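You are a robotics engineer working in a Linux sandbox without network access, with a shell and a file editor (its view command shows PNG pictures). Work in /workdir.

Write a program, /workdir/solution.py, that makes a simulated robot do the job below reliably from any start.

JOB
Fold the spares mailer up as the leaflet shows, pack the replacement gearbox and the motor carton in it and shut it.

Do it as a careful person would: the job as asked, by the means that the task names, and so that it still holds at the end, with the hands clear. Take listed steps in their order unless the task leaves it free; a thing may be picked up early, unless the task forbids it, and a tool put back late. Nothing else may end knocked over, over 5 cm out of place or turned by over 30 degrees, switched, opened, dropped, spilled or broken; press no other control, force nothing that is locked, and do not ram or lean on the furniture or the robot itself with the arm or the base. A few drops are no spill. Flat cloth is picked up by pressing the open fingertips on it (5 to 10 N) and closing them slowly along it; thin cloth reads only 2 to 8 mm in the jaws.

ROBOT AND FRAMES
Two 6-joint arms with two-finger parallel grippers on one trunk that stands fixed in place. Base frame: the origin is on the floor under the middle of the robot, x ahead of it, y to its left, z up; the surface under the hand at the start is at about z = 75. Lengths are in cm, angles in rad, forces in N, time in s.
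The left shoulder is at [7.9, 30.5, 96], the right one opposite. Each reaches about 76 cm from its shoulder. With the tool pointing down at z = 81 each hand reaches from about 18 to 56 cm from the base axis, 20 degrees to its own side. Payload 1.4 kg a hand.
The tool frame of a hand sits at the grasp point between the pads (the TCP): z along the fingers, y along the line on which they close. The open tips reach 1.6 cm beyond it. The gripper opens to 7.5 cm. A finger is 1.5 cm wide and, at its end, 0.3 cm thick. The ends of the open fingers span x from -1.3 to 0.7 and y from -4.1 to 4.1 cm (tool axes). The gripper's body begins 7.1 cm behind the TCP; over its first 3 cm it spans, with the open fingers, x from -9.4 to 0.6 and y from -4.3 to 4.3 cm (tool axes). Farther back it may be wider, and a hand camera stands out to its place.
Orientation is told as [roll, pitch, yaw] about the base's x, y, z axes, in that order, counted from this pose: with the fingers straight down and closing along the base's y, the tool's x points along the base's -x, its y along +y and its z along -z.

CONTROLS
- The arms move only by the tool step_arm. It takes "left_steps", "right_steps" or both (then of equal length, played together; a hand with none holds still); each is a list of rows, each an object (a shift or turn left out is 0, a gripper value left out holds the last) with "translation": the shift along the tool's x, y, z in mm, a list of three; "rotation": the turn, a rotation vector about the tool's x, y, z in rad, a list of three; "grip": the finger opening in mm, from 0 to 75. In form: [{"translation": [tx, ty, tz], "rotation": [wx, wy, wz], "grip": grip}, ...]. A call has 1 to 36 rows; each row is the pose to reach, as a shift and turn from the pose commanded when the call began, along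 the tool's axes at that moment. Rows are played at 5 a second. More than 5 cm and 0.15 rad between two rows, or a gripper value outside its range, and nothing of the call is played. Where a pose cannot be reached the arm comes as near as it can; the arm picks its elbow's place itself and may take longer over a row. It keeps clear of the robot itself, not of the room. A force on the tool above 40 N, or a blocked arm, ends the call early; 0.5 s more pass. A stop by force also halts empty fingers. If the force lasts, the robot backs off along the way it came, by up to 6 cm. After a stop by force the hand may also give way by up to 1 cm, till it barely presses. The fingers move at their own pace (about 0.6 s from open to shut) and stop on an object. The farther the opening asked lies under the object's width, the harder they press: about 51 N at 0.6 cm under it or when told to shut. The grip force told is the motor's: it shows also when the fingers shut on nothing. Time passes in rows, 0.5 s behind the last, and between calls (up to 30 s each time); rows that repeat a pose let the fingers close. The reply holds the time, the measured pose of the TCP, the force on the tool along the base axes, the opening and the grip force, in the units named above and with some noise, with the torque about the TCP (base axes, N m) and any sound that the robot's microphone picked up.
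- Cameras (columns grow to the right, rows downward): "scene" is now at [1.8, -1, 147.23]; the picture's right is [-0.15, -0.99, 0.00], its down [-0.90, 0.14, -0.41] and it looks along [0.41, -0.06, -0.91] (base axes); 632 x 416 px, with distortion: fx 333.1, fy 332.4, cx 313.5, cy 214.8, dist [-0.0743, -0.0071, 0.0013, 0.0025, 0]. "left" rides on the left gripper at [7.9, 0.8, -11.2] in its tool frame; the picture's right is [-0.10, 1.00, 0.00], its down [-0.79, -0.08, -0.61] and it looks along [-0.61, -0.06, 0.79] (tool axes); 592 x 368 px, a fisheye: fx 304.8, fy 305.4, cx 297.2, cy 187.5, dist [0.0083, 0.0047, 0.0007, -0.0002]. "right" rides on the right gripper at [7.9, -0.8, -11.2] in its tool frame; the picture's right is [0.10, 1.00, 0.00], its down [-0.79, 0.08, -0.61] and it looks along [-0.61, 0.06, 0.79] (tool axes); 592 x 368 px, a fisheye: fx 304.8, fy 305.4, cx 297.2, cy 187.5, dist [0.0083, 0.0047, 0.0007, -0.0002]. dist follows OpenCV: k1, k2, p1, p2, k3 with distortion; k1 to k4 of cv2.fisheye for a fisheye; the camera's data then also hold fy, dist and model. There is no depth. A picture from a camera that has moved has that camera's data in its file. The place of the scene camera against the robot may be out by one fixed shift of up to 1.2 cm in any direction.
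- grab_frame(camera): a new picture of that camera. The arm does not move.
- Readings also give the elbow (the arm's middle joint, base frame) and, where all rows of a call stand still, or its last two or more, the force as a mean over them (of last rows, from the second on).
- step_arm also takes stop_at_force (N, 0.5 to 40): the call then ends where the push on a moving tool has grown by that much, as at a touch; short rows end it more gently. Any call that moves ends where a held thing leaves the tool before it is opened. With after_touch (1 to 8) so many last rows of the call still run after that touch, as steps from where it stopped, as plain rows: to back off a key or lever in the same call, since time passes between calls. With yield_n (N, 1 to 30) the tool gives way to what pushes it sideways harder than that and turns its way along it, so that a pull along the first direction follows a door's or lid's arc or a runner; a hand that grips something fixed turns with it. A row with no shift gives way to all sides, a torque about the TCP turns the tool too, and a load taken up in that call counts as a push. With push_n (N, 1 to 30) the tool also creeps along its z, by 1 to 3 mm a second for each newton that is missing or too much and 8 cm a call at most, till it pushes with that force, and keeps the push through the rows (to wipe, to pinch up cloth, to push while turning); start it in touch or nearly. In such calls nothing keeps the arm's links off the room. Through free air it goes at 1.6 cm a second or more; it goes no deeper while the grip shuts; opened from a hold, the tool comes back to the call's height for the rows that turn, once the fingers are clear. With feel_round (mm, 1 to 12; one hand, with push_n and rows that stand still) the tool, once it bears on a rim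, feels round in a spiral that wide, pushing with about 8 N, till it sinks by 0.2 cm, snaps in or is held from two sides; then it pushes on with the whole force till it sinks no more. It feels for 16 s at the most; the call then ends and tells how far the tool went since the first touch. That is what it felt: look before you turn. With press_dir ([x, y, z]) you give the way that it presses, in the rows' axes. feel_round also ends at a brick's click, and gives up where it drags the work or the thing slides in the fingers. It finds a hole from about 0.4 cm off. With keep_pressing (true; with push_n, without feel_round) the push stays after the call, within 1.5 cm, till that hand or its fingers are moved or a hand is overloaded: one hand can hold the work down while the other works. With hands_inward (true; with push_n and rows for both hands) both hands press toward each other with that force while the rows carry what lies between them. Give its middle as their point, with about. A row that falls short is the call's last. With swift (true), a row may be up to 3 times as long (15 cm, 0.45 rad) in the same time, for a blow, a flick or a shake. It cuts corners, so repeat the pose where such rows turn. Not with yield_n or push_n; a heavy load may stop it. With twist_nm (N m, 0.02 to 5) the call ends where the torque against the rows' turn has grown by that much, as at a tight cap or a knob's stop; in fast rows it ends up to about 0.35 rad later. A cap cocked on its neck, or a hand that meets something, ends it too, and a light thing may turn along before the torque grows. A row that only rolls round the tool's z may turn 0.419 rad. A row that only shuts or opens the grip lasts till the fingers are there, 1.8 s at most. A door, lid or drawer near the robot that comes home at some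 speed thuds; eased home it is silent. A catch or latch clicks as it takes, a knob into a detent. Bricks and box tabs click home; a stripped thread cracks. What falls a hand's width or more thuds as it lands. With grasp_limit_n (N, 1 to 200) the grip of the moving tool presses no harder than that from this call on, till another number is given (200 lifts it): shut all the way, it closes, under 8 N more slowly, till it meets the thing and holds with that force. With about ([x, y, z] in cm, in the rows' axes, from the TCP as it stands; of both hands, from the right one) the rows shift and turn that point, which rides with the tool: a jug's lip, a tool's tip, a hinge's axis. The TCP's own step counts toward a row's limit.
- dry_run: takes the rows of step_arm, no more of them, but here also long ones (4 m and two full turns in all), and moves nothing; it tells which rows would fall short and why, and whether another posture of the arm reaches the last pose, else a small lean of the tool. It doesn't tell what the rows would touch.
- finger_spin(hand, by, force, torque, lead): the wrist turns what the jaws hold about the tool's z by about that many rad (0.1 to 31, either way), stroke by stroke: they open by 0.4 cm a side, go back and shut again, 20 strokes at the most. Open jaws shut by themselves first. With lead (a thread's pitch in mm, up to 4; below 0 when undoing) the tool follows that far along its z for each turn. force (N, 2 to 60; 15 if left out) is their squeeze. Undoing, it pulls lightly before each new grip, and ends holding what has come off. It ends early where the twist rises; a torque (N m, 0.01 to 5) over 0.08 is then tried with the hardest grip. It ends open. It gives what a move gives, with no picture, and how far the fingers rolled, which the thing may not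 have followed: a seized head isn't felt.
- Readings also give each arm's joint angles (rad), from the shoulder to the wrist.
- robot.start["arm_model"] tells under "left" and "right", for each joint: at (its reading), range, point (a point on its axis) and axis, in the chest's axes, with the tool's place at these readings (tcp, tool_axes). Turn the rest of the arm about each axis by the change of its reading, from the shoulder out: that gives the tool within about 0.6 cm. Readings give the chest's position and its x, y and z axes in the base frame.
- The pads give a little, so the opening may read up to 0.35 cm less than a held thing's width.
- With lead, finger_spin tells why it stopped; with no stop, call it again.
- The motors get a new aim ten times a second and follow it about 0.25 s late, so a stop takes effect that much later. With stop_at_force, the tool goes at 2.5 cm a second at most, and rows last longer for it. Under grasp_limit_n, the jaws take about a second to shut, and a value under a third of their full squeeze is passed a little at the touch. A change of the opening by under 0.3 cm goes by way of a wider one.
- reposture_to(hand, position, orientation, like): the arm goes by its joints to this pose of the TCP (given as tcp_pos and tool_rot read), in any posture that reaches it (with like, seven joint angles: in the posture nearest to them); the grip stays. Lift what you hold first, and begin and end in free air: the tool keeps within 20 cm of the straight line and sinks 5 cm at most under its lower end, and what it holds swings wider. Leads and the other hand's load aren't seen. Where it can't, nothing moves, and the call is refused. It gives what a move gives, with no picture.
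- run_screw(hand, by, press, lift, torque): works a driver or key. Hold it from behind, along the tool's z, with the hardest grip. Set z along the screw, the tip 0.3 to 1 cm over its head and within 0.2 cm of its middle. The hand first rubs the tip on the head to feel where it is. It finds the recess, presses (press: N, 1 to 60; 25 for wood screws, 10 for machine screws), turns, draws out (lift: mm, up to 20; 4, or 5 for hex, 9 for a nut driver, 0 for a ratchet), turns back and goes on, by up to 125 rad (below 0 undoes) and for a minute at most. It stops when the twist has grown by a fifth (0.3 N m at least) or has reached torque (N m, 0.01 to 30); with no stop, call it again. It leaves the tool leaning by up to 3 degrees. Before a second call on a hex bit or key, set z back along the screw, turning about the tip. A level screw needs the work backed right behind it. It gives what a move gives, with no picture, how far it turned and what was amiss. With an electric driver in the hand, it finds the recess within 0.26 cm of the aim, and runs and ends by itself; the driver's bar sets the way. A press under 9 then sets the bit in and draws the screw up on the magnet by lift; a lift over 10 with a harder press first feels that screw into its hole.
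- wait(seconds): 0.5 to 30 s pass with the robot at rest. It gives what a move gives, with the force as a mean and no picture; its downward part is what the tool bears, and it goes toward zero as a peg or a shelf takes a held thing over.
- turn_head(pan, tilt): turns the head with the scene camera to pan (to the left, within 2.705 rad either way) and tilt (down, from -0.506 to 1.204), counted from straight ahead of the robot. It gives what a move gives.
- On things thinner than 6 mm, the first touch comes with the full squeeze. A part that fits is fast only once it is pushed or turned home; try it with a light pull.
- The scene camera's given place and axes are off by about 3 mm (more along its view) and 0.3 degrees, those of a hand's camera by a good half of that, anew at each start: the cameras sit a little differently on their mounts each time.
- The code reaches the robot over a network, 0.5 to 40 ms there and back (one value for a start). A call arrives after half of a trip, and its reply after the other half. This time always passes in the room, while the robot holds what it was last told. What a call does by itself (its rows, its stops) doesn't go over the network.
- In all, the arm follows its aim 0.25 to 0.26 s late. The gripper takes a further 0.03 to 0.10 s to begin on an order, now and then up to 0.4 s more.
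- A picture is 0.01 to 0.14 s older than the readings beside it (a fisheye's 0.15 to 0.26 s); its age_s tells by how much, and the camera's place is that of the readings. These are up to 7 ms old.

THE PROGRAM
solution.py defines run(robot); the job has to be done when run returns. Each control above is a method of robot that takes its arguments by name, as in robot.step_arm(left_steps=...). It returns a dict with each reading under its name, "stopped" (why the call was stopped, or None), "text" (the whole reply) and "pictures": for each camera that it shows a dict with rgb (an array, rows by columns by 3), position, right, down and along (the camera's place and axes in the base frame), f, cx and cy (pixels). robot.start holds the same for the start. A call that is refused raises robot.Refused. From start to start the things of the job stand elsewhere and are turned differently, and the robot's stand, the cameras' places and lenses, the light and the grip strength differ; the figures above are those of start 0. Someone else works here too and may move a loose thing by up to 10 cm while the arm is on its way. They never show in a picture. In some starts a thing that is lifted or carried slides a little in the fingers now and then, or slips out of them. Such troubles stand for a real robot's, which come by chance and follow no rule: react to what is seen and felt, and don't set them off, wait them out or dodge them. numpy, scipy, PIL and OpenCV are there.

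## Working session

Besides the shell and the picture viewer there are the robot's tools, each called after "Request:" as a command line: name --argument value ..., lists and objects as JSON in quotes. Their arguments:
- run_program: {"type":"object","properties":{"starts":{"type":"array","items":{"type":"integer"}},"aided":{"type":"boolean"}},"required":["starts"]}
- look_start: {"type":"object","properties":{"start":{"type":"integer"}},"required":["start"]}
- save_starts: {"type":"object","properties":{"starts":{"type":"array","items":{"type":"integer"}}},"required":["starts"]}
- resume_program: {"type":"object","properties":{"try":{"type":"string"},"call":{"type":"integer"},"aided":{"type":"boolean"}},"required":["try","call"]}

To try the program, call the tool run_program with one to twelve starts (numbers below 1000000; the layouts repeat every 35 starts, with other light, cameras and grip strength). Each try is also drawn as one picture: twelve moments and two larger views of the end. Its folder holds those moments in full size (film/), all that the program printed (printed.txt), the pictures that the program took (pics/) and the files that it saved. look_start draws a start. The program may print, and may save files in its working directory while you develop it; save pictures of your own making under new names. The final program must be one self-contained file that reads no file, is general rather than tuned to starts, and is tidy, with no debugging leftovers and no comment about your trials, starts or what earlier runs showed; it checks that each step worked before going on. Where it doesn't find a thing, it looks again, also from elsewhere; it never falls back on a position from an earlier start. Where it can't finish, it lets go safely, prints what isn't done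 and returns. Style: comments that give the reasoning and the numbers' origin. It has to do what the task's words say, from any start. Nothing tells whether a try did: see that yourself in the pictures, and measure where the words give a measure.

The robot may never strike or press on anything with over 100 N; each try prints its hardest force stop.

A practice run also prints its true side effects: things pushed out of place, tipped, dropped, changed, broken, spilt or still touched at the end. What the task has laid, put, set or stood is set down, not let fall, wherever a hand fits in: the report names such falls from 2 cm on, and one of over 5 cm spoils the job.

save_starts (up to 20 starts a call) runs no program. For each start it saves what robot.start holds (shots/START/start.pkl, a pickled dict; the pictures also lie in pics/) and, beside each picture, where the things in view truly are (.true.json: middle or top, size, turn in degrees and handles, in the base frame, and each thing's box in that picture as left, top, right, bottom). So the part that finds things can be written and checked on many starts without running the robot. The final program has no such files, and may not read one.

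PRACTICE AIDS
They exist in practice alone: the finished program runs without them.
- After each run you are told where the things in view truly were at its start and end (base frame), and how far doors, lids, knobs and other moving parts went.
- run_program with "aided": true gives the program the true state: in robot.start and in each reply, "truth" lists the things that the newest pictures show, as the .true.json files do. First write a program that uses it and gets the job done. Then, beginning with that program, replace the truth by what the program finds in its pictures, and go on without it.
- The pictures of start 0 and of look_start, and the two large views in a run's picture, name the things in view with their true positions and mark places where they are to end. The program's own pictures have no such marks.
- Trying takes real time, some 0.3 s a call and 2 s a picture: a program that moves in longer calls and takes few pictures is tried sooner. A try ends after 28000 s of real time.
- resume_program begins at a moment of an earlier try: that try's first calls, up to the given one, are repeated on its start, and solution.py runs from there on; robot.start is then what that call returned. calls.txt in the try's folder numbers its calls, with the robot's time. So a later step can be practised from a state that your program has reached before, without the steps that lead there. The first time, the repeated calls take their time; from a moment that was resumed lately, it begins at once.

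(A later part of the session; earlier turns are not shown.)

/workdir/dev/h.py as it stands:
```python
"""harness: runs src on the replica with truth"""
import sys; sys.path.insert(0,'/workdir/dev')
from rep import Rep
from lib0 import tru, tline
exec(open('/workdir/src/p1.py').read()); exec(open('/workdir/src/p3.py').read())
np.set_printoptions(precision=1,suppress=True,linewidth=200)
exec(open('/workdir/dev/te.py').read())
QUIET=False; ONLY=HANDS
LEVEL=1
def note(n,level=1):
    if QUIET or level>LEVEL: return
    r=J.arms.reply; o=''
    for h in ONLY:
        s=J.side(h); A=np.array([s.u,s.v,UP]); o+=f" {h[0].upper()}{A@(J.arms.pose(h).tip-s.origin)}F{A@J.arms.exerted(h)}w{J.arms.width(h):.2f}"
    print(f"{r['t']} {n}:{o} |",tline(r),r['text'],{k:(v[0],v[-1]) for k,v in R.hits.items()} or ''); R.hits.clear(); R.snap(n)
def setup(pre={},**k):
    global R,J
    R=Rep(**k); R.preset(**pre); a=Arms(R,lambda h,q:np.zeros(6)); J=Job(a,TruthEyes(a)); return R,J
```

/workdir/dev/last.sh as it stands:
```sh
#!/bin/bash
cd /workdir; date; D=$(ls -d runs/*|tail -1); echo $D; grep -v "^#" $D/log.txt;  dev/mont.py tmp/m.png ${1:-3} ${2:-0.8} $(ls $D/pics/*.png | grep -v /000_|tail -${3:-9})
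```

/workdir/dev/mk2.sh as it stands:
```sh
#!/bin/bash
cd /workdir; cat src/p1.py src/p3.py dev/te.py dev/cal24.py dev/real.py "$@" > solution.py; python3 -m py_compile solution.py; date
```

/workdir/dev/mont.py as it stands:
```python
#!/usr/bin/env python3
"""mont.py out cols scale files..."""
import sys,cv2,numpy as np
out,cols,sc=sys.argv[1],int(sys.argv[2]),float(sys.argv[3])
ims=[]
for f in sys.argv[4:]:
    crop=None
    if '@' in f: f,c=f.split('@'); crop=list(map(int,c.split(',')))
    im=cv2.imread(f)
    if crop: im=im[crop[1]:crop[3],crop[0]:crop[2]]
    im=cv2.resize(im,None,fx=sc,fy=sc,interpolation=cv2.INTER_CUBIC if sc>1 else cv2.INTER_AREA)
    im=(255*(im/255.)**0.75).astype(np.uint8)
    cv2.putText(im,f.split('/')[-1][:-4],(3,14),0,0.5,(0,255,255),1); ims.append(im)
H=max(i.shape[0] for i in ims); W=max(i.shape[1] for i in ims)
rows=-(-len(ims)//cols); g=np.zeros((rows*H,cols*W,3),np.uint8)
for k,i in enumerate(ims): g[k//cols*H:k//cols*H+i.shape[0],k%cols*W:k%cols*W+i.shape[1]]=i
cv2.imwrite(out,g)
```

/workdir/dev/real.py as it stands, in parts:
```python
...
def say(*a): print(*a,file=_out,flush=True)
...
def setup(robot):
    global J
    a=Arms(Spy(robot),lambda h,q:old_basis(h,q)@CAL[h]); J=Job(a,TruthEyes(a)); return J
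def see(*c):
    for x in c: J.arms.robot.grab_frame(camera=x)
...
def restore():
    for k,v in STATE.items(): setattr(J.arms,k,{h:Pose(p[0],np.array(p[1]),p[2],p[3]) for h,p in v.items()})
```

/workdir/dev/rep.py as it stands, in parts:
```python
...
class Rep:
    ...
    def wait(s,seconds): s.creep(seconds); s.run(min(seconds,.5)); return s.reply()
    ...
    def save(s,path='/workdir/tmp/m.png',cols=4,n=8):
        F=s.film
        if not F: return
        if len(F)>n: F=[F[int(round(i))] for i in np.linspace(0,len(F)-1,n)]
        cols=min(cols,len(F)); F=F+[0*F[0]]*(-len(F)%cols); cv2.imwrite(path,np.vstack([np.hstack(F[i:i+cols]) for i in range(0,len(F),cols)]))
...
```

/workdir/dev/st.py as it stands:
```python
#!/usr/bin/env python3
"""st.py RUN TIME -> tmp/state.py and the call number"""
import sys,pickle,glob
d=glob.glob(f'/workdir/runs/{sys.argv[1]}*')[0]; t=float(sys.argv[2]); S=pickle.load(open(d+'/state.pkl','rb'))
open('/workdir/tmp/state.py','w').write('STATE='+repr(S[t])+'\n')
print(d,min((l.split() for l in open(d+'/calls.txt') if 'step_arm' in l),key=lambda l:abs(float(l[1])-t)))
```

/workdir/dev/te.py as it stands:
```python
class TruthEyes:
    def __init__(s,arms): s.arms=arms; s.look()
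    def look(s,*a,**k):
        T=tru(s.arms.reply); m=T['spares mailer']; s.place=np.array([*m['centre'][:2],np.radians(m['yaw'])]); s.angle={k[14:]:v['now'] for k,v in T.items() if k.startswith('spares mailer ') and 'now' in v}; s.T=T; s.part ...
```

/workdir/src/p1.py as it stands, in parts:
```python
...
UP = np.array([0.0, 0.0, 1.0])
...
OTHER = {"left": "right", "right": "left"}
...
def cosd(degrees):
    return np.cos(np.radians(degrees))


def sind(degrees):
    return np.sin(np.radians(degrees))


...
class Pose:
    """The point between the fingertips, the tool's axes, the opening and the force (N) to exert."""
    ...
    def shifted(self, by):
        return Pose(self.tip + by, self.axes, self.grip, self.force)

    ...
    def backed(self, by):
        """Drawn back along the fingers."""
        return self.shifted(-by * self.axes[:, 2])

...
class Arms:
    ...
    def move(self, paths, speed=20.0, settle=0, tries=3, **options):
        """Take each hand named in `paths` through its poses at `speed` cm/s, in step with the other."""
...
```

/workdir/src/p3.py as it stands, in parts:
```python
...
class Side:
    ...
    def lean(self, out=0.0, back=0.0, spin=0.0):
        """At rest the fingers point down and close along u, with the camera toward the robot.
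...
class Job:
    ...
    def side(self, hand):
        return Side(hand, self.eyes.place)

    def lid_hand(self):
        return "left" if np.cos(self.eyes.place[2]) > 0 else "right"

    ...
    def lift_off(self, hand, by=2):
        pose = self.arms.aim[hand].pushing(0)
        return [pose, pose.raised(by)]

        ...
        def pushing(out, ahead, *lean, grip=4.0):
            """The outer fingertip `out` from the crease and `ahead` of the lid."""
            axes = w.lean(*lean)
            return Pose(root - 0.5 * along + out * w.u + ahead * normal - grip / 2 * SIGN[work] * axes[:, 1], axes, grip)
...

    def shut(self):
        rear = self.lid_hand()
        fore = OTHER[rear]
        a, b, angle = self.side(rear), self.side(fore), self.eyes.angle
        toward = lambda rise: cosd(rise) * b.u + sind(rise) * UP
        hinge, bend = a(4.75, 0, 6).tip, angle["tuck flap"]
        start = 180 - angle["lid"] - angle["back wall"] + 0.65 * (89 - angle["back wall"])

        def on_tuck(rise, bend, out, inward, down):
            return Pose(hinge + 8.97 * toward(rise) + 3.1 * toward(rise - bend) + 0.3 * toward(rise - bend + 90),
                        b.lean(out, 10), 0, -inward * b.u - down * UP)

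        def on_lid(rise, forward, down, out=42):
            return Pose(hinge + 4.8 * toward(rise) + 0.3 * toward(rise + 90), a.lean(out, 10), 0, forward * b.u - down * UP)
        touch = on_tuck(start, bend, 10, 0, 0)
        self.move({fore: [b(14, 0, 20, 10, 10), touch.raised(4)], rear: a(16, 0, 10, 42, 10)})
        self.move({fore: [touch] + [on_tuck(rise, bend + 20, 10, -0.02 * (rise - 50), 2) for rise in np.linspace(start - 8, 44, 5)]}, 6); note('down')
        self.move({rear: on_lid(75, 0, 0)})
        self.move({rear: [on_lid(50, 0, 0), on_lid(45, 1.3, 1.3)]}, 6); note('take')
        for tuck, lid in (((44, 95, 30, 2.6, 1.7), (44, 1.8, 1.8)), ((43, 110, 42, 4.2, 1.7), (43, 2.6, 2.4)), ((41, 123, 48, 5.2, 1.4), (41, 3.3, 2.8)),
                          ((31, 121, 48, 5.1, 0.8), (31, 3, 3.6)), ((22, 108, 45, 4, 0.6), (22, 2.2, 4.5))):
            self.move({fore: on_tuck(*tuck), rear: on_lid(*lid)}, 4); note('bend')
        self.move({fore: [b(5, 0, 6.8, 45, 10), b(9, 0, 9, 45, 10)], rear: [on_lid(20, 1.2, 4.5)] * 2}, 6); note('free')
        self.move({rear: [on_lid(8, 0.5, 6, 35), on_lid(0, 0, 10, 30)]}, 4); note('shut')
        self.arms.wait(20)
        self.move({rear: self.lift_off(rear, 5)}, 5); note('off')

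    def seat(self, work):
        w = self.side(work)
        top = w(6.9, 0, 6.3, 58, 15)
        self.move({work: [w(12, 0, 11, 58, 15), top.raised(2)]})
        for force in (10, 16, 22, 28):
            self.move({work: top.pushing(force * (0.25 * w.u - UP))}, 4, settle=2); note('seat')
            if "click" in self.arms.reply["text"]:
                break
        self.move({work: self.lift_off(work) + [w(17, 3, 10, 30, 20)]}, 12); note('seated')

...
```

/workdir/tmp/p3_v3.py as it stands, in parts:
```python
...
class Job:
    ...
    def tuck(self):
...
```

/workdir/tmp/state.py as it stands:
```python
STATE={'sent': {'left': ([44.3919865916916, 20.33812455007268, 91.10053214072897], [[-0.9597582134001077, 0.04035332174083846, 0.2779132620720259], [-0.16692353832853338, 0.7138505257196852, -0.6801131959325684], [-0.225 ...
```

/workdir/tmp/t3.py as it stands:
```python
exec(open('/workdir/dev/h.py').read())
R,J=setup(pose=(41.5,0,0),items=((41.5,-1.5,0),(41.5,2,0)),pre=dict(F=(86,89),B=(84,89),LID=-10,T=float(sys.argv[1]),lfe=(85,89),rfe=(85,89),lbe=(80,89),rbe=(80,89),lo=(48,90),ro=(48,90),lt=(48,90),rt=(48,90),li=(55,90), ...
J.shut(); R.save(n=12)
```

View /workdir/tmp/m.png

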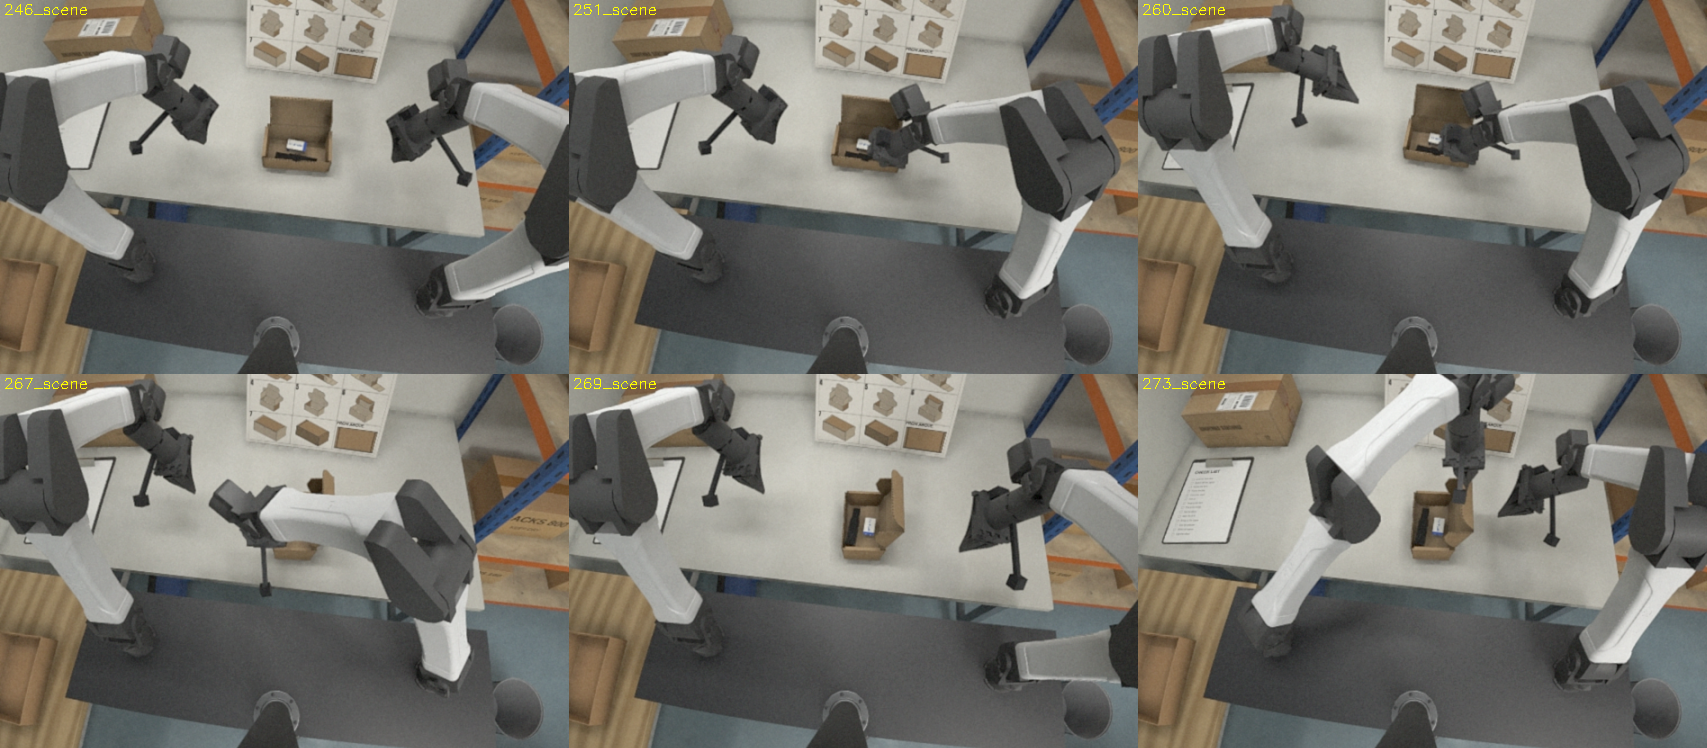

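```bash
cd /workdir && tail -9 runs/047_start24/calls.txt; python3 - <<'E'
s=open('src/p3.py').read()
s=s.replace("touch = on_tuck(start, bend, 10, 0, 0)","touch = on_tuck(start, bend, 25, 0, 0)").replace("b(14, 0, 20, 10, 10)","b(14, 0, 20, 25, 10)")
open('src/p3.py','w').write(s)
E
sed -i 's/B=(84,89),LID=-10/B=(78,78),LID=-9/' tmp/t3.py; python3 tmp/t3.py 57 | dev/f.sh
```

```text
224 446.7 s step_arm
225 447.7 s step_arm
226 447.7 s grab_frame
227 450.3 s step_arm
228 450.4 s grab_frame
229 452.9 s step_arm
230 453.6 s reposture_to
231 454.4 s reposture_to
232 454.4 s grab_frame
7.9 down: L 16.2 -0. 10. F -1 0 -1 R 4.5 0.2 10.6 F 0 0 -1 | M 41.4 -0.1 0 F=87 B=79 LID=51 T=81 lfe=88 rfe=88 lbe=88 rbe=88 lo=89 ro=89 lt=89 rt=89 li=89 ri=89 lw=86 rw=96
10.1 take: L 1.9 0.3 9.8 F -4 -1 -3 R 4.9 0.2 10.4 F -1 0 -1 | LID=56 T=73
11.3 bend: R 4.3 0.3 9.3 F -3 0 0 | LID=58 T=87
12.1 bend: R 3.6 0.3 8.8 F -5 0 0 | T=98
12.7 bend: L 1.7 0.3 9.5 F -5 -1 -5 R 2.9 0.3 8.3 F -6 0 0 | LID=60 T=110
13.5 bend: L 1.2 0.3 8.9 F -6 -1 -6 R 3.2 0.3 7.1 F -5 0 1 | LID=68 lw=88
14.5 bend: L 0.8 0.3 8.2 F -4 -1 -6 R 4. 0.3 6. F -3 0 1 | LID=77 T=99
16.1 free: L 0.5 0.3 8. F -3 -1 -6 R 8.9 -0.2 8.8 F 1 1 1 | F=85 LID=79 T=89
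17.9 shut: L 0.2 0.3 6. F 0 0 -10 | LID=102 T=75 lw=90
21.0 off: L -0. -0.1 11.1 F 1 0 1 | LID=97 T=80
```

View /workdir/tmp/m.png

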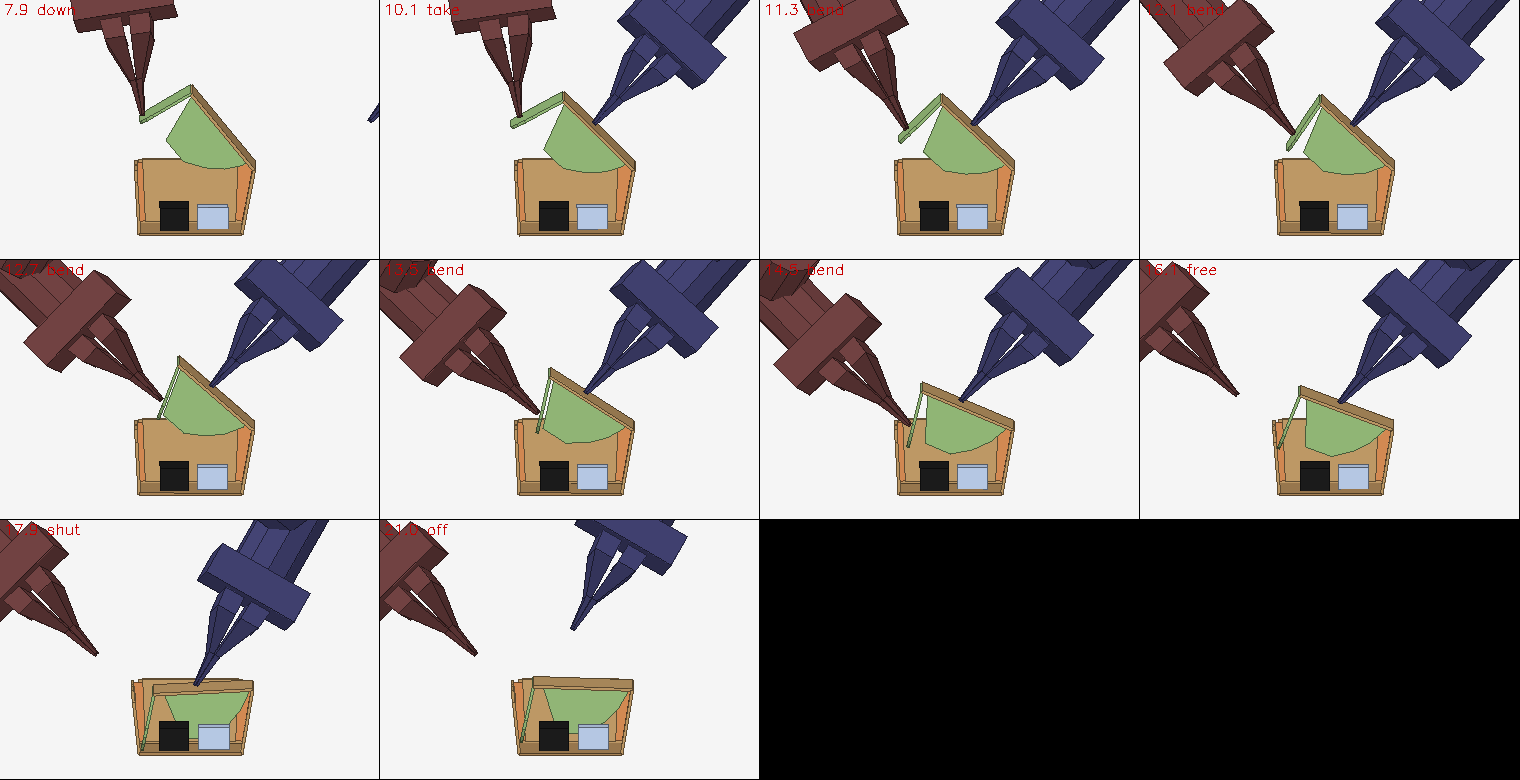

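```bash
cd /workdir && dev/st.py 047 450.3 && cat > dev/e20.py <<'E'
def run(robot):
    J=setup(robot); look=lambda:(see('scene'),J.eyes.look()); restore(); look()
    global note
    n0=note
    def note(n,l=1):
        if n in ('down','take','free','off'): see('scene')
        if n in ('free','off'): see('left')
        n0(n,l)
    try:
        J.shut(); look()
        a,b=J.side('right'),J.side('left')
        J.move({'right':[a(10,0,9,55,10),a(7.5,0,4.6,55,10)],'left':b(6.8,0,3.8,55,10)})
        for f in (4,9,14,20):
            J.move({'right':a(5,0,4.6,55,10).pushing(-f*a.u),'left':b(4.9,0,3.8,55,10).pushing(-f*b.u)},4,settle=2); note('squeeze')
        J.move({'right':a(9,0,4.8,55,10),'left':b(9,0,4,55,10)},5); note('off')
    except Failed as e: say(e); see('scene')
E
dev/mk2.sh tmp/state.py dev/e20.py
```

```text
/workdir/runs/047_start24 ['227', '450.3', 's', 'step_arm']
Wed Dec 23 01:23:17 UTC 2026
```

Request:
resume_program --try "047_start24" --call 227 --aided true

```text
start 24: the program ran to its end; ended at 504 s after 29 calls; force stops 0; side effects: spares box front is still touched; picture: runs/048_start24/film.png
truly, at the start (base frame, cm): spares mailer middle [37.6, -1.3, 75.1], turned -107.0 degrees; replacement gearbox middle [55.8, 15.9, 76.0], turned 77.0 degrees; spares mailer inside top [38.0, -1.4, 75.3], turned -107.0 degrees; motor carton middle [53.0, -25.1, 76.0], turned 6.0 degrees; spares mailer right inner wall middle [32.2, -18.7, 75.1], turned to -0.0 degrees (shut 90.0, open 0.0); spares mailer left inner wall middle [43.0, 16.2, 75.1], turned to -0.0 degrees (shut 90.0, open 0.0); clipboard middle [45.5, 71.0, 75.9], turned -84.0 degrees; spares mailer left front ear middle [33.6, 11.0, 75.1], turned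 to -0.0 degrees (shut 90.0, open 0.0); spares mailer right wall top middle [33.2, -15.7, 75.1], turned to -0.0 degrees (shut 90.0, open 0.0); spares mailer left wall top middle [42.1, 13.1, 75.1], turned to -0.0 degrees (shut 90.0, open 0.0); packing box middle [-7.0, 63.0, 79.0], turned 3.0 degrees; spares mailer left outer wall middle [41.1, 10.0, 75.1], turned to -0.0 degrees (shut 90.0, open 0.0); spares mailer right outer wall middle [34.1, -12.6, 75.1], turned to -0.0 degrees (shut 90.0, open 0.0); packing box lid middle [-7.5, 72.0, 89.0], turned to 105.0 degrees (shut 0.0, open 120.0); spares mailer right back ear middle [41.6, -13.5, 75.1], turned to 0.0 degrees (shut 90.0, open 0.0)
truly, at the end (base frame, cm): spares mailer middle [40.7, 11.9, 76.9], turned 167.0 degrees; replacement gearbox middle [41.6, 14.6, 77.0], turned -18.0 degrees; spares mailer inside top [40.7, 11.6, 77.2], turned 167.0 degrees; motor carton middle [40.7, 10.6, 78.6], turned -18.0 degrees; spares mailer front wall middle [41.9, 17.1, 77.9], turned to 91.3 degrees (shut 90.0, open 0.0); spares mailer back wall middle [40.0, 8.5, 81.5], turned to 83.5 degrees (shut 90.0, open 0.0); spares mailer right inner wall middle [33.0, 14.8, 79.8], turned to 100.3 degrees (shut 90.0, open 0.0); spares mailer right front ear middle [33.2, 17.1, 78.5], turned to 89.4 degrees (shut 90.0, open 0.0); spares mailer right wall top middle [32.9, 15.9, 82.4], turned to 78.9 degrees (shut 90.0, open 0.0); spares mailer right outer wall middle [32.3, 14.9, 79.6], turned to 89.6 degrees (shut 90.0, open 0.0); spares mailer right back ear middle [32.1, 12.2, 80.8], turned to 89.3 degrees (shut 90.0, open 0.0); spares mailer lid middle [40.5, 11.0, 88.4], turned to 8.7 degrees (shut 90.0, open 0.0); spares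 mailer left inner wall middle [48.9, 11.3, 79.8], turned to 100.7 degrees (shut 90.0, open 0.0); spares mailer right lid wing middle [33.4, 14.6, 87.5], turned to 88.4 degrees (shut 90.0, open 0.0); spares mailer left outer wall middle [49.6, 11.1, 79.6], turned to 89.6 degrees (shut 90.0, open 0.0); spares mailer left back ear middle [48.7, 8.5, 80.8], turned to 89.4 degrees (shut 90.0, open 0.0)
truly, parts that move: spares mailer right inner wall turns from 90 (shut) to 0 (open) degrees: -0 at the start, -0 to 100.3 on the way, 100.3 at the end; spares mailer left inner wall turns from 90 (shut) to 0 (open) degrees: -0 at the start, -0 to 104.5 on the way, 100.7 at the end; spares mailer left front ear turns from 90 (shut) to 0 (open) degrees: -0 at the start, -0 to -0 on the way, -0 at the end; spares mailer right wall top turns from 90 (shut) to 0 (open) degrees: -0 at the start, -0 to 79.1 on the way, 78.9 at the end; spares mailer left wall top turns from 90 (shut) to 0 (open) degrees: -0 at the start, -0 to 80.5 on the way, 78.4 at the end; spares mailer left outer wall turns from 90 (shut) to 0 (open) degrees: -0 at the start, -0 to 89.7 on the way, 89.6 at the end; spares mailer right outer wall turns from 90 (shut) to 0 (open) degrees: -0 at the start, -0 to 89.6 on the way, 89.6 at the end; packing box lid turns from 0 (shut) to 120 (open) degrees: 105 at the start, 105 to 105 on the way, 105 at the end
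```

```bash
cd /workdir && dev/last.sh 3 0.9 10 | dev/f.sh
```

```text
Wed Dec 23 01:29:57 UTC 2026
runs/048_start24
457.5 down: L 4.6 0.6 10. F 0 0 1 R 15.9 0.1 10. F 0 1 0 | M 41.3 2.1 -175 F=84 B=79 LID=8 T=69 rfe=89 lbe=89 rbe=90 ro=90 lt=78 rt=79 li=101 ri=100 lw=94 rw=88
460.2 take: R 1.6 0.4 9.4 F -2 0 -1 | M 41.0 5.1 179 LID=10
461.5 bend: L 3.1 0.4 9.7 F 1 0 1 | 
462.5 bend: L 2.2 0.5 9.7 F 0 0 0 R 1.4 0.5 9. F -1 0 -1 | 
463.3 bend: L 1.5 0.5 9.5 F -1 0 0 R 1. 0.7 8.8 F -1 0 -1 | M 40.9 5.6 178
464.2 bend: L 1.7 0.4 8.6 F 0 0 0 R 0.8 0.8 8. F -2 0 -2 | 
465.5 bend: L 2.8 0.3 7.3 F 0 0 -1 R 0.8 1.1 6.7 F -2 0 -1 | 
467.2 free: L 8.8 0. 8.8 F 2 1 2 R 1. 1.1 6.3 F 0 0 -1 | 
469.2 shut: R 3.2 2.8 2.4 F 0 0 -1 | 
492.9 off: R 0.2 0.3 10.6 F 1 0 2 | M 41.0 6.5 179
496.7 squeeze: L 4.2 0.2 5.5 F -5 -1 -4 R 5.1 0. 4.8 F -5 0 -1 | M 41.0 6.9 179 F=87
498.2 squeeze: L 2.7 0.8 5.3 F 1 1 0 R 3.1 0.7 6. F 0 0 1 | M 40.7 8.8 175 F=91 B=84
499.8 squeeze: L 1.7 1.5 5.9 F 0 0 0 R 1.7 0.7 7.5 F -1 0 0 | M 40.8 10.0 173
501.3 squeeze: L 0.4 2.4 6.9 F 0 0 0 R 0.2 1.5 8.7 F 0 0 1 | M 40.7 11.4 168
504.1 off: L 8.6 0.2 4.5 F 1 0 -1 R 8.9 0.1 4.7 F 2 0 0 | M 40.7 11.9 167 tilt22
```

View /workdir/tmp/m.png

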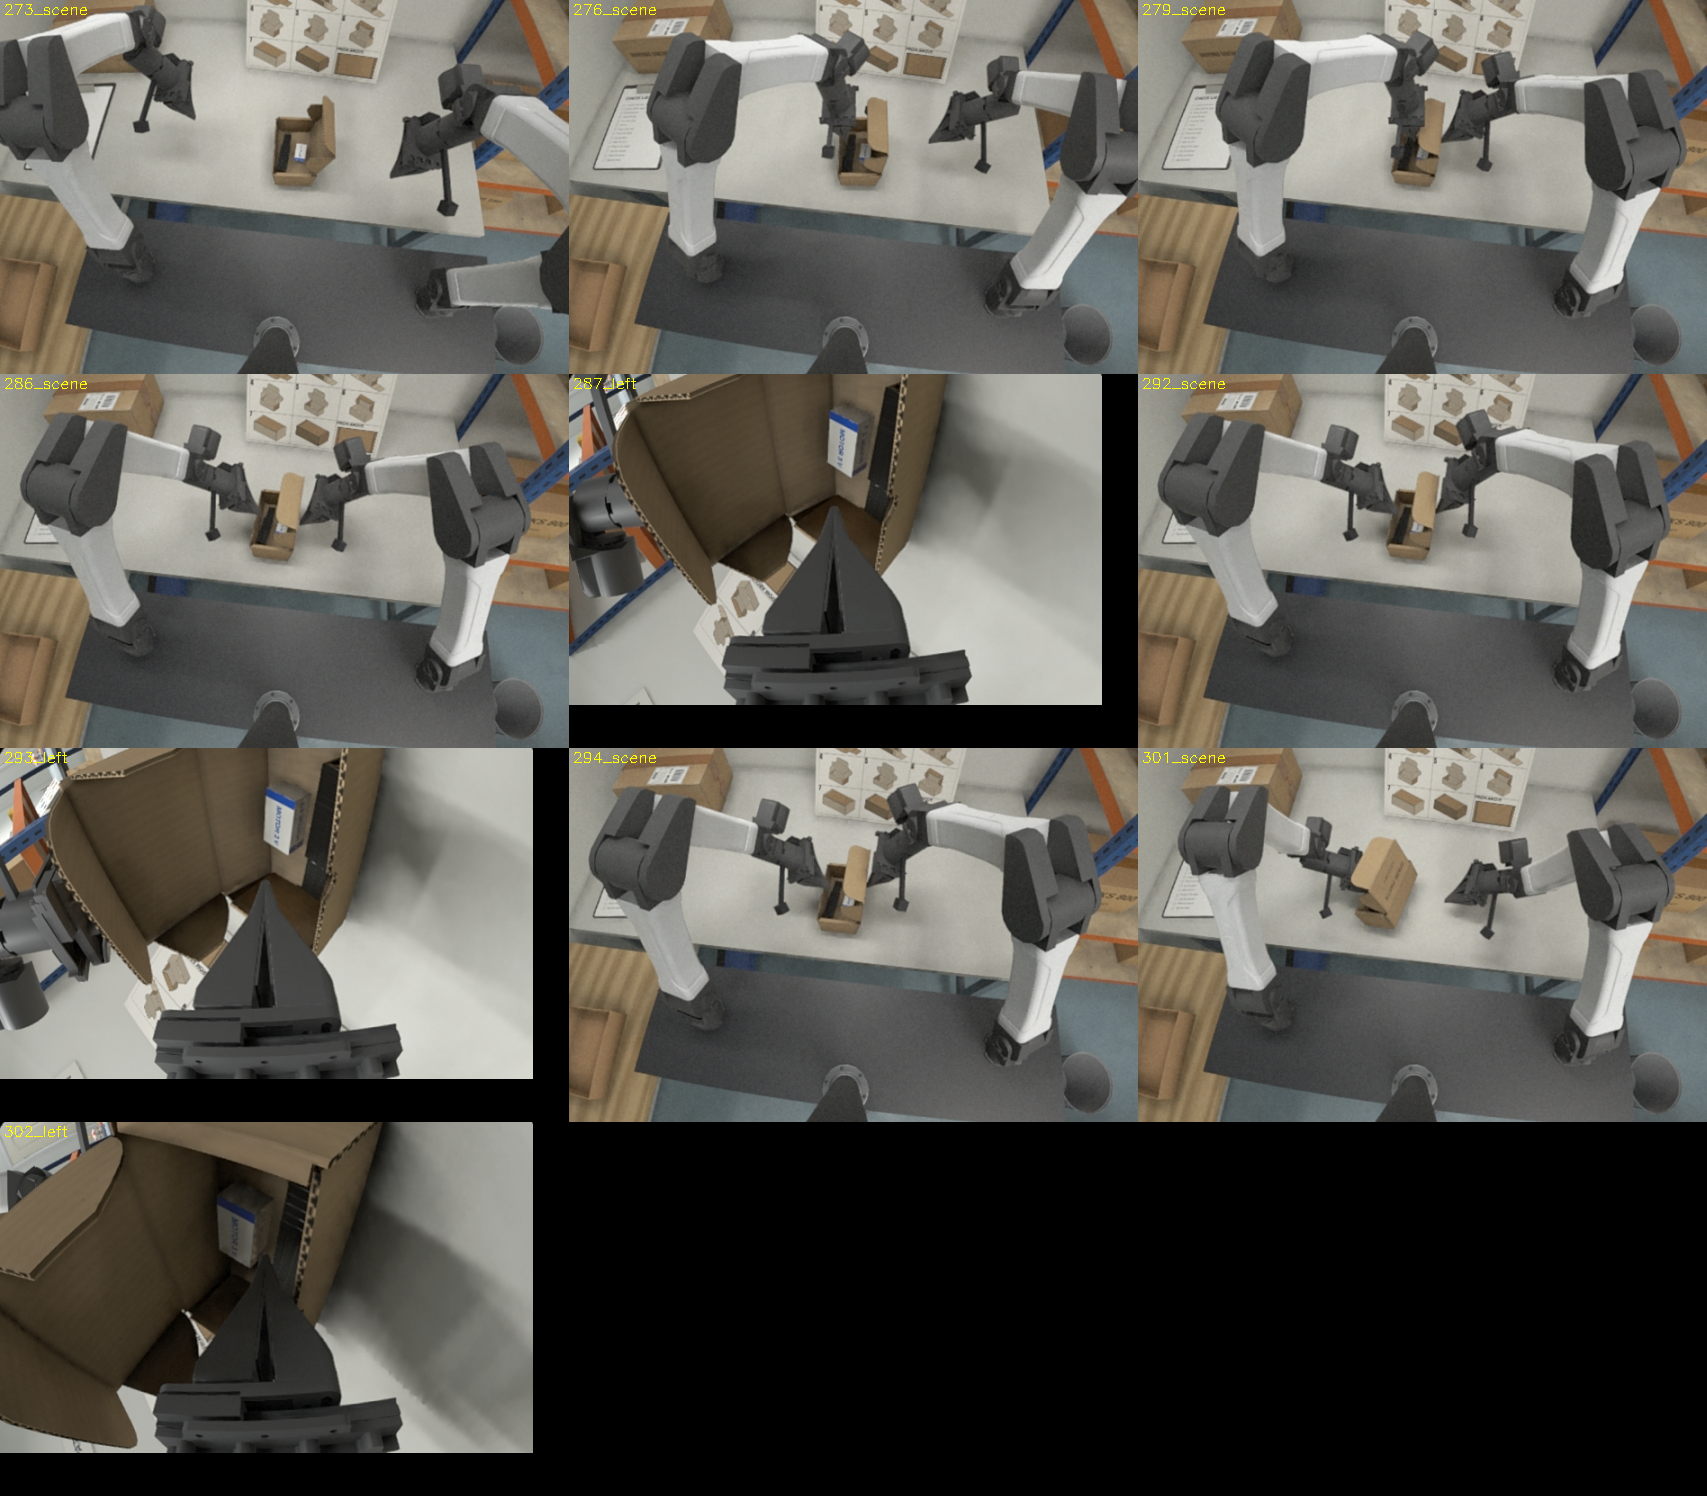

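```bash
cd /workdir
python3 - <<'E'
s=open('/workdir/src/p3.py').read()
a=s.index("    def shut(self):"); b=s.index("    def seat(self")
s=s[:a]+'''    def shut(self):
        rear = self.lid_hand()
        fore = OTHER[rear]
        a, b, angle = self.side(rear), self.side(fore), self.eyes.angle
        toward = lambda rise: cosd(rise) * b.u + sind(rise) * UP
        start, rest = 180 - angle["lid"] - angle["back wall"], angle["tuck flap"]

        def astride(rise, bend, forward=0.0, down=0.0, on_lid=3.5, on_tuck=2.9, wall=87):
            ridge = a(4.65, 0, 0.13).tip + 5.88 * toward(180 - wall) + 8.97 * toward(rise)
            near = ridge - on_lid * toward(rise) + 0.13 * toward(rise + 90)
            far = ridge + on_tuck * toward(rise - bend) + 0.13 * toward(rise - bend + 90)
            out = np.degrees(np.arctan2((far - near)[2], (far - near) @ b.u))
            return Pose((near + far) / 2, a.lean(out, 8), np.linalg.norm(far - near), forward * b.u - down * UP)
        first = astride(start, rest, 0, 0, 2.6, 3.8, angle["back wall"])
        stop = b(4.9, 0, 3, 55, 10)
        self.move({fore: [b(14, 0, 8, 55, 10), stop.shifted(2 * b.u)], rear: [first.backed(8), first.backed(4)]})
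        self.move({fore: stop, rear: first}, 6); note('astride')
        rises = np.linspace(start - 10, 46, 5)
        ahead = np.interp(rises, (46, 70, 100), (0, 1.2, 2.5))
        self.move({rear: [astride(rise, rest + 12, f, 3, 3.2, 3.2) for rise, f in zip(rises, ahead)],
                   fore: [stop.pushing(-0.5 * f * b.u) for f in ahead]}, 6); note('down')
        self.move({rear: [astride(rise, bend, 0, 2) for rise, bend in zip(np.linspace(46, 43, 5), np.linspace(rest + 22, 120, 5))]}, 3, settle=1); note('bend')
        self.move({rear: [astride(33, 120, 0, 2.5), astride(24, 120, 0, 3)]}, 3, settle=1); note('in')
        press = lambda rise, out, down: Pose(a(4.75, 0, 6.15).tip + 5.5 * toward(rise) + 3 * toward(out), a.lean(out, 8), 6, -down * UP)
        self.move({rear: [astride(23, 105, 0, 3), astride(22, 90, 0, 3), astride(22, 70, 0, 3), press(21, 10, 3)]}, 4); note('free')
        self.move({rear: [press(10, 15, 4), press(0, 15, 9)]}, 4, settle=2); note('shut')
        self.arms.wait(20)
        self.move({rear: self.lift_off(rear, 5), fore: stop.backed(5)}, 5); note('off')

'''+s[b:]
open('/workdir/src/p3.py','w').write(s)
E
cat > tmp/t3.py <<'E'
exec(open('/workdir/dev/h.py').read())
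R,J=setup(pose=(41.5,0,0),mu=(float(sys.argv[2]),.45,.5),items=((41.5,-1.5,0),(41.5,2,0)),pre=dict(F=(86,89),B=(82,82),LID=-12,T=float(sys.argv[1]),lfe=(85,89),rfe=(85,89),lbe=(80,89),rbe=(80,89),lo=(48,90),ro=(48,90),lt=(48,90),rt=(48,90),li=(55,90),ri=(55,90),lw=86,rw=96)); R.views=[(90,3,380,260,11,(0,0,9))]; R.hide=['right ']
J.shut(); R.save(n=12)
E
python3 tmp/t3.py 57 .45 | dev/f.sh
```

```text
4.9 astride: L 7.2 -0. 15. F -2 -1 0 w5.78 R 5. 0.2 3.2 F -2 -1 -1 | M 41.5 0.0 0 F=89 B=82 LID=-12 T=57 lfe=88 rfe=88 lbe=88 rbe=88 lo=89 ro=89 lt=89 rt=89 li=89 ri=89 lw=86 rw=96
7.5 down: L -1.7 0.1 10.8 F 1 0 -3 w5.43 | B=91 LID=41 T=74
9.1 bend: L -2.4 -0.2 10.1 F 3 0 -3 w3.47 | LID=53 T=81 lw=88
11.3 in: L -3.1 -1.3 7.1 F 6 5 -4 w3.50 R 5.5 0. 1.9 F -1 0 2 | M 41.8 0.9 -1 LID=78 T=56 {'reach left': (9.3, 10.7)}
13.7 free: L -2.2 0.2 8.1 F -2 0 -2 w6.00 R 5.2 0.2 2.5 F -1 0 1 | LID=71 T=60 {'reach left': (11.3, 12.3)}
15.9 shut: L -2.4 0.3 7.3 F -3 0 -12 w5.99 R 5.9 0.2 1.5 F -2 0 3 | LID=83 T=45 lw=90
19.0 off: L -3.4 -0.4 11.6 F 0 1 1 w6.00 R 8.8 0.6 5.7 F 2 1 1 | LID=51 T=32
```

View /workdir/tmp/m.png

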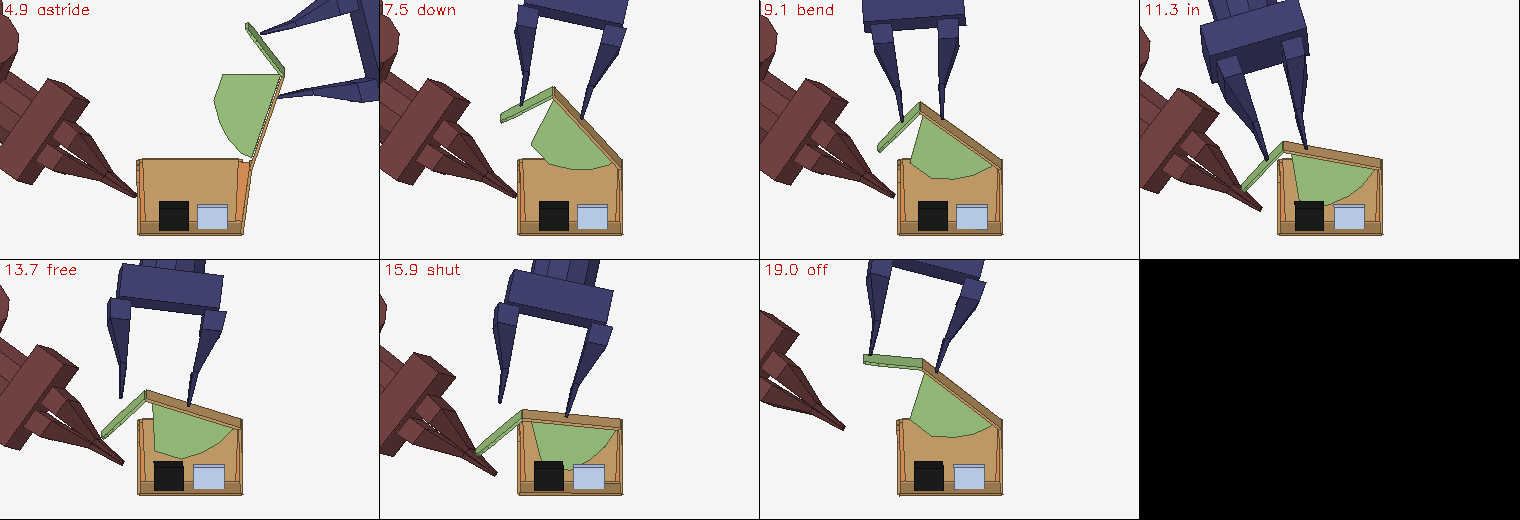

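```bash
cd /workdir && python3 - <<'E'
s=open('/workdir/src/p3.py').read()
a=s.index("    def shut(self):"); b=s.index("    def seat(self")
s=s[:a]+'''    def astride(self, rise, bend, forward=0.0, down=0.0, on_lid=5.2, on_tuck=3.9, wall=88):
        a = self.side(self.lid_hand())
        toward = lambda rise: sind(rise) * UP - cosd(rise) * a.u
        on_lid = min(on_lid, np.sqrt(7.5 ** 2 - (on_tuck * sind(bend)) ** 2) - on_tuck * cosd(bend))
        ridge = a(4.65, 0, 0.13).tip + 5.88 * toward(180 - wall) + 8.97 * toward(rise)
        near = ridge - on_lid * toward(rise) + 0.13 * toward(rise + 90)
        far = ridge + on_tuck * toward(rise - bend) + 0.13 * toward(rise - bend + 90)
        out = np.degrees(np.arctan2((far - near)[2], (near - far) @ a.u))
        return Pose((near + far) / 2, a.lean(out, 8), np.linalg.norm(far - near), -forward * a.u - down * UP)

    def lower_lid(self, goal):
        rear = self.lid_hand()
        fore = OTHER[rear]
        b, angle = self.side(fore), self.eyes.angle
        start, rest = 180 - angle["lid"] - angle["back wall"], angle["tuck flap"]
        first = self.astride(start, rest, 0, 0, 1.8, 3.6, angle["back wall"])
        stop = b(4.9, 0, 3, 55, 10)
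        self.move({fore: [b(14, 0, 8, 55, 10), stop.shifted(2 * b.u)], rear: [first.backed(8), first.backed(4)]})
        self.move({fore: stop, rear: first}, 6); note('astride')
        rises = np.linspace(start - 10, goal, 6)
        ahead = np.interp(rises, (46, 70, 100), (0, 1.2, 2.5))
        self.move({rear: [self.astride(rise, rest + 14, f, 3, np.interp(rise, (50, 100), (5.2, 2.5))) for rise, f in zip(rises, ahead)],
                   fore: [stop.pushing(-0.5 * f * b.u) if f else stop.shifted(5 * b.u) for f in ahead]}, 6); note('down')

    def tuck_in(self, rest):
        rear = self.lid_hand()
        a, astride = self.side(rear), self.astride
        toward = lambda rise: sind(rise) * UP - cosd(rise) * a.u
        self.move({rear: [astride(rise, bend, 0, 1.5) for rise, bend in zip(np.linspace(46, 44, 5), np.linspace(rest + 22, 122, 5))]}, 3, settle=1); note('bend')
        self.move({rear: [astride(33, 122, 0, 2.5), astride(26, 118, 0, 3)]}, 3, settle=1); note('in')
        press = lambda rise, out, down: Pose(a(4.75, 0, 6.15).tip + 3.8 * toward(rise) + 3.75 * toward(out), a.lean(out, 8), 7.5, -down * UP)
        self.move({rear: [astride(25, 100, 0, 4), astride(24, 85, 0, 4), press(22, 10, 5)]}, 4); note('free')
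        self.move({rear: [press(10, 15, 6), press(0, 15, 12)]}, 4, settle=2); note('shut')
        self.arms.wait(20)
        self.move({rear: self.lift_off(rear, 5)}, 5); note('off')

'''+s[b:]
open('/workdir/src/p3.py','w').write(s)
E
cat > tmp/t3.py <<'E'
exec(open('/workdir/dev/h.py').read())
R,J=setup(pose=(39,4,0),mu=(float(sys.argv[2]),.45,.5),items=((39,2.5,0),(39,6,0)),pre=dict(F=(86,89),B=(82,82),LID=-12,T=float(sys.argv[1]),lfe=(85,89),rfe=(85,89),lbe=(80,89),rbe=(80,89),lo=(48,90),ro=(48,90),lt=(48,90),rt=(48,90),li=(55,90),ri=(55,90),lw=86,rw=96)); R.views=[(90,3,380,260,11,(0,0,9))]; R.hide=['right ']
if len(sys.argv)>3:
    J.lower_lid(15); J.move({'left':J.lift_off('left',8)},6); J.eyes.look(); note('rest'); A=J.eyes.angle
    J.move({'left':J.astride(180-A['lid']-A['back wall'],A['tuck flap'],0,0.5,wall=A['back wall'])},5); note('again')
else: J.lower_lid(47)
J.tuck_in(J.eyes.angle['tuck flap']); R.save(n=12)
E
for a in "57 .45 2" "45 .45" "45 .35" "57 .45"; do echo $a; python3 tmp/t3.py $a | dev/f.sh | tail -n +2; done
```

```text
57 .45 2
8.9 down: L -2.7 0. 6.4 F 1 0 -4 w7.50 R 9.8 -0.2 2.8 F 2 1 1 | B=91 LID=72 T=73 lw=89
10.9 rest: L -2.7 -0. 14.2 F 1 0 0 w7.50 | LID=35 T=60
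12.5 again: L -1.2 0.2 10.8 F 0 0 1 w7.50 | LID=38 T=63
14.7 bend: L -1.4 -0.3 8.9 F 2 0 -2 w4.78 | M 39.1 5.2 0 LID=60 T=74
16.3 in: L -2. -0.3 6.7 F 2 0 -2 w5.04 | LID=76
17.7 free: L -1.4 0.3 7.7 F -2 0 -4 w7.50 | LID=72 T=60
19.7 shut: L -1.3 0.4 7.1 F -3 0 -14 w7.49 | F=91 LID=86 T=54
22.8 off: L -2.5 -0.2 11.8 F 0 1 1 w7.50 | LID=52 T=56
45 .45
8.1 down: L -1.6 0.2 10.7 F 0 0 -4 w7.50 | B=91 LID=39 T=64
9.7 bend: L -1.7 -0.2 9.1 F 2 0 -3 w4.79 | M 39.2 5.2 0 LID=60 lw=88
11.3 in: L -2.1 -0.3 6.8 F 2 0 -3 w5.05 R 5.1 0.1 2.8 F -1 0 0 | M 39.2 5.6 0 LID=76 T=62
12.7 free: L -1.5 0.3 7.7 F -2 0 -4 w7.50 | T=48
14.7 shut: L -1.5 0.4 7.1 F -2 0 -14 w7.48 R 5.7 0.2 1.8 F -2 0 2 | LID=87 T=30 lw=90
17.8 off: L -2.5 -0.3 11.8 F 0 1 1 w7.50 R 5.3 0.1 2.5 F -1 0 0 | LID=52 T=42
45 .35
8.1 down: L -1.5 0.1 10.7 F 0 0 -4 w7.50 | B=91 LID=39 T=64
9.7 bend: L -1.7 -0.3 9.2 F 2 0 -3 w4.79 | M 39.2 5.2 0 LID=60 lw=88
11.3 in: L -2.1 -0.3 6.8 F 2 0 -3 w5.05 R 5.1 0.1 2.8 F -1 0 0 | M 39.2 5.6 0 LID=76 T=62
12.7 free: L -1.3 0.4 7.6 F -2 0 -4 w7.50 | LID=74 T=48
14.7 shut: L -1.4 0.6 7.1 F -3 0 -14 w7.48 R 5.8 0.2 1.8 F -2 0 2 | LID=87 T=29 lw=90
17.8 off: L -2.4 -0.3 11.8 F 0 1 1 w7.50 R 5.3 0.1 2.5 F -1 0 0 | LID=52 T=42
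57 .45
7.9 down: L -1.1 0.1 10.4 F -1 0 -5 w7.50 | B=91 LID=33 T=82
9.5 bend: L -1.5 -0.1 9.3 F 2 -1 -4 w4.80 | LID=50 T=98
11.1 in: L -2.2 -0.1 7.2 F 2 0 -4 w5.08 | LID=69 T=92 lw=89
12.5 free: L -1.5 0.2 7.9 F -2 0 -5 w7.50 | M 39.0 4.6 0 LID=66 T=60 {'hands': (11.3, 11.3)}
14.5 shut: L -1.5 0.3 7.7 F -3 0 -16 w7.49 R 5.7 0.2 1.9 F -2 0 2 | LID=76 T=50
17.6 off: L -2.4 -0.3 11.8 F 0 1 1 w7.50 R 5.3 0.1 2.5 F -1 0 0 | M 39.0 4.1 0 LID=45 T=57
```

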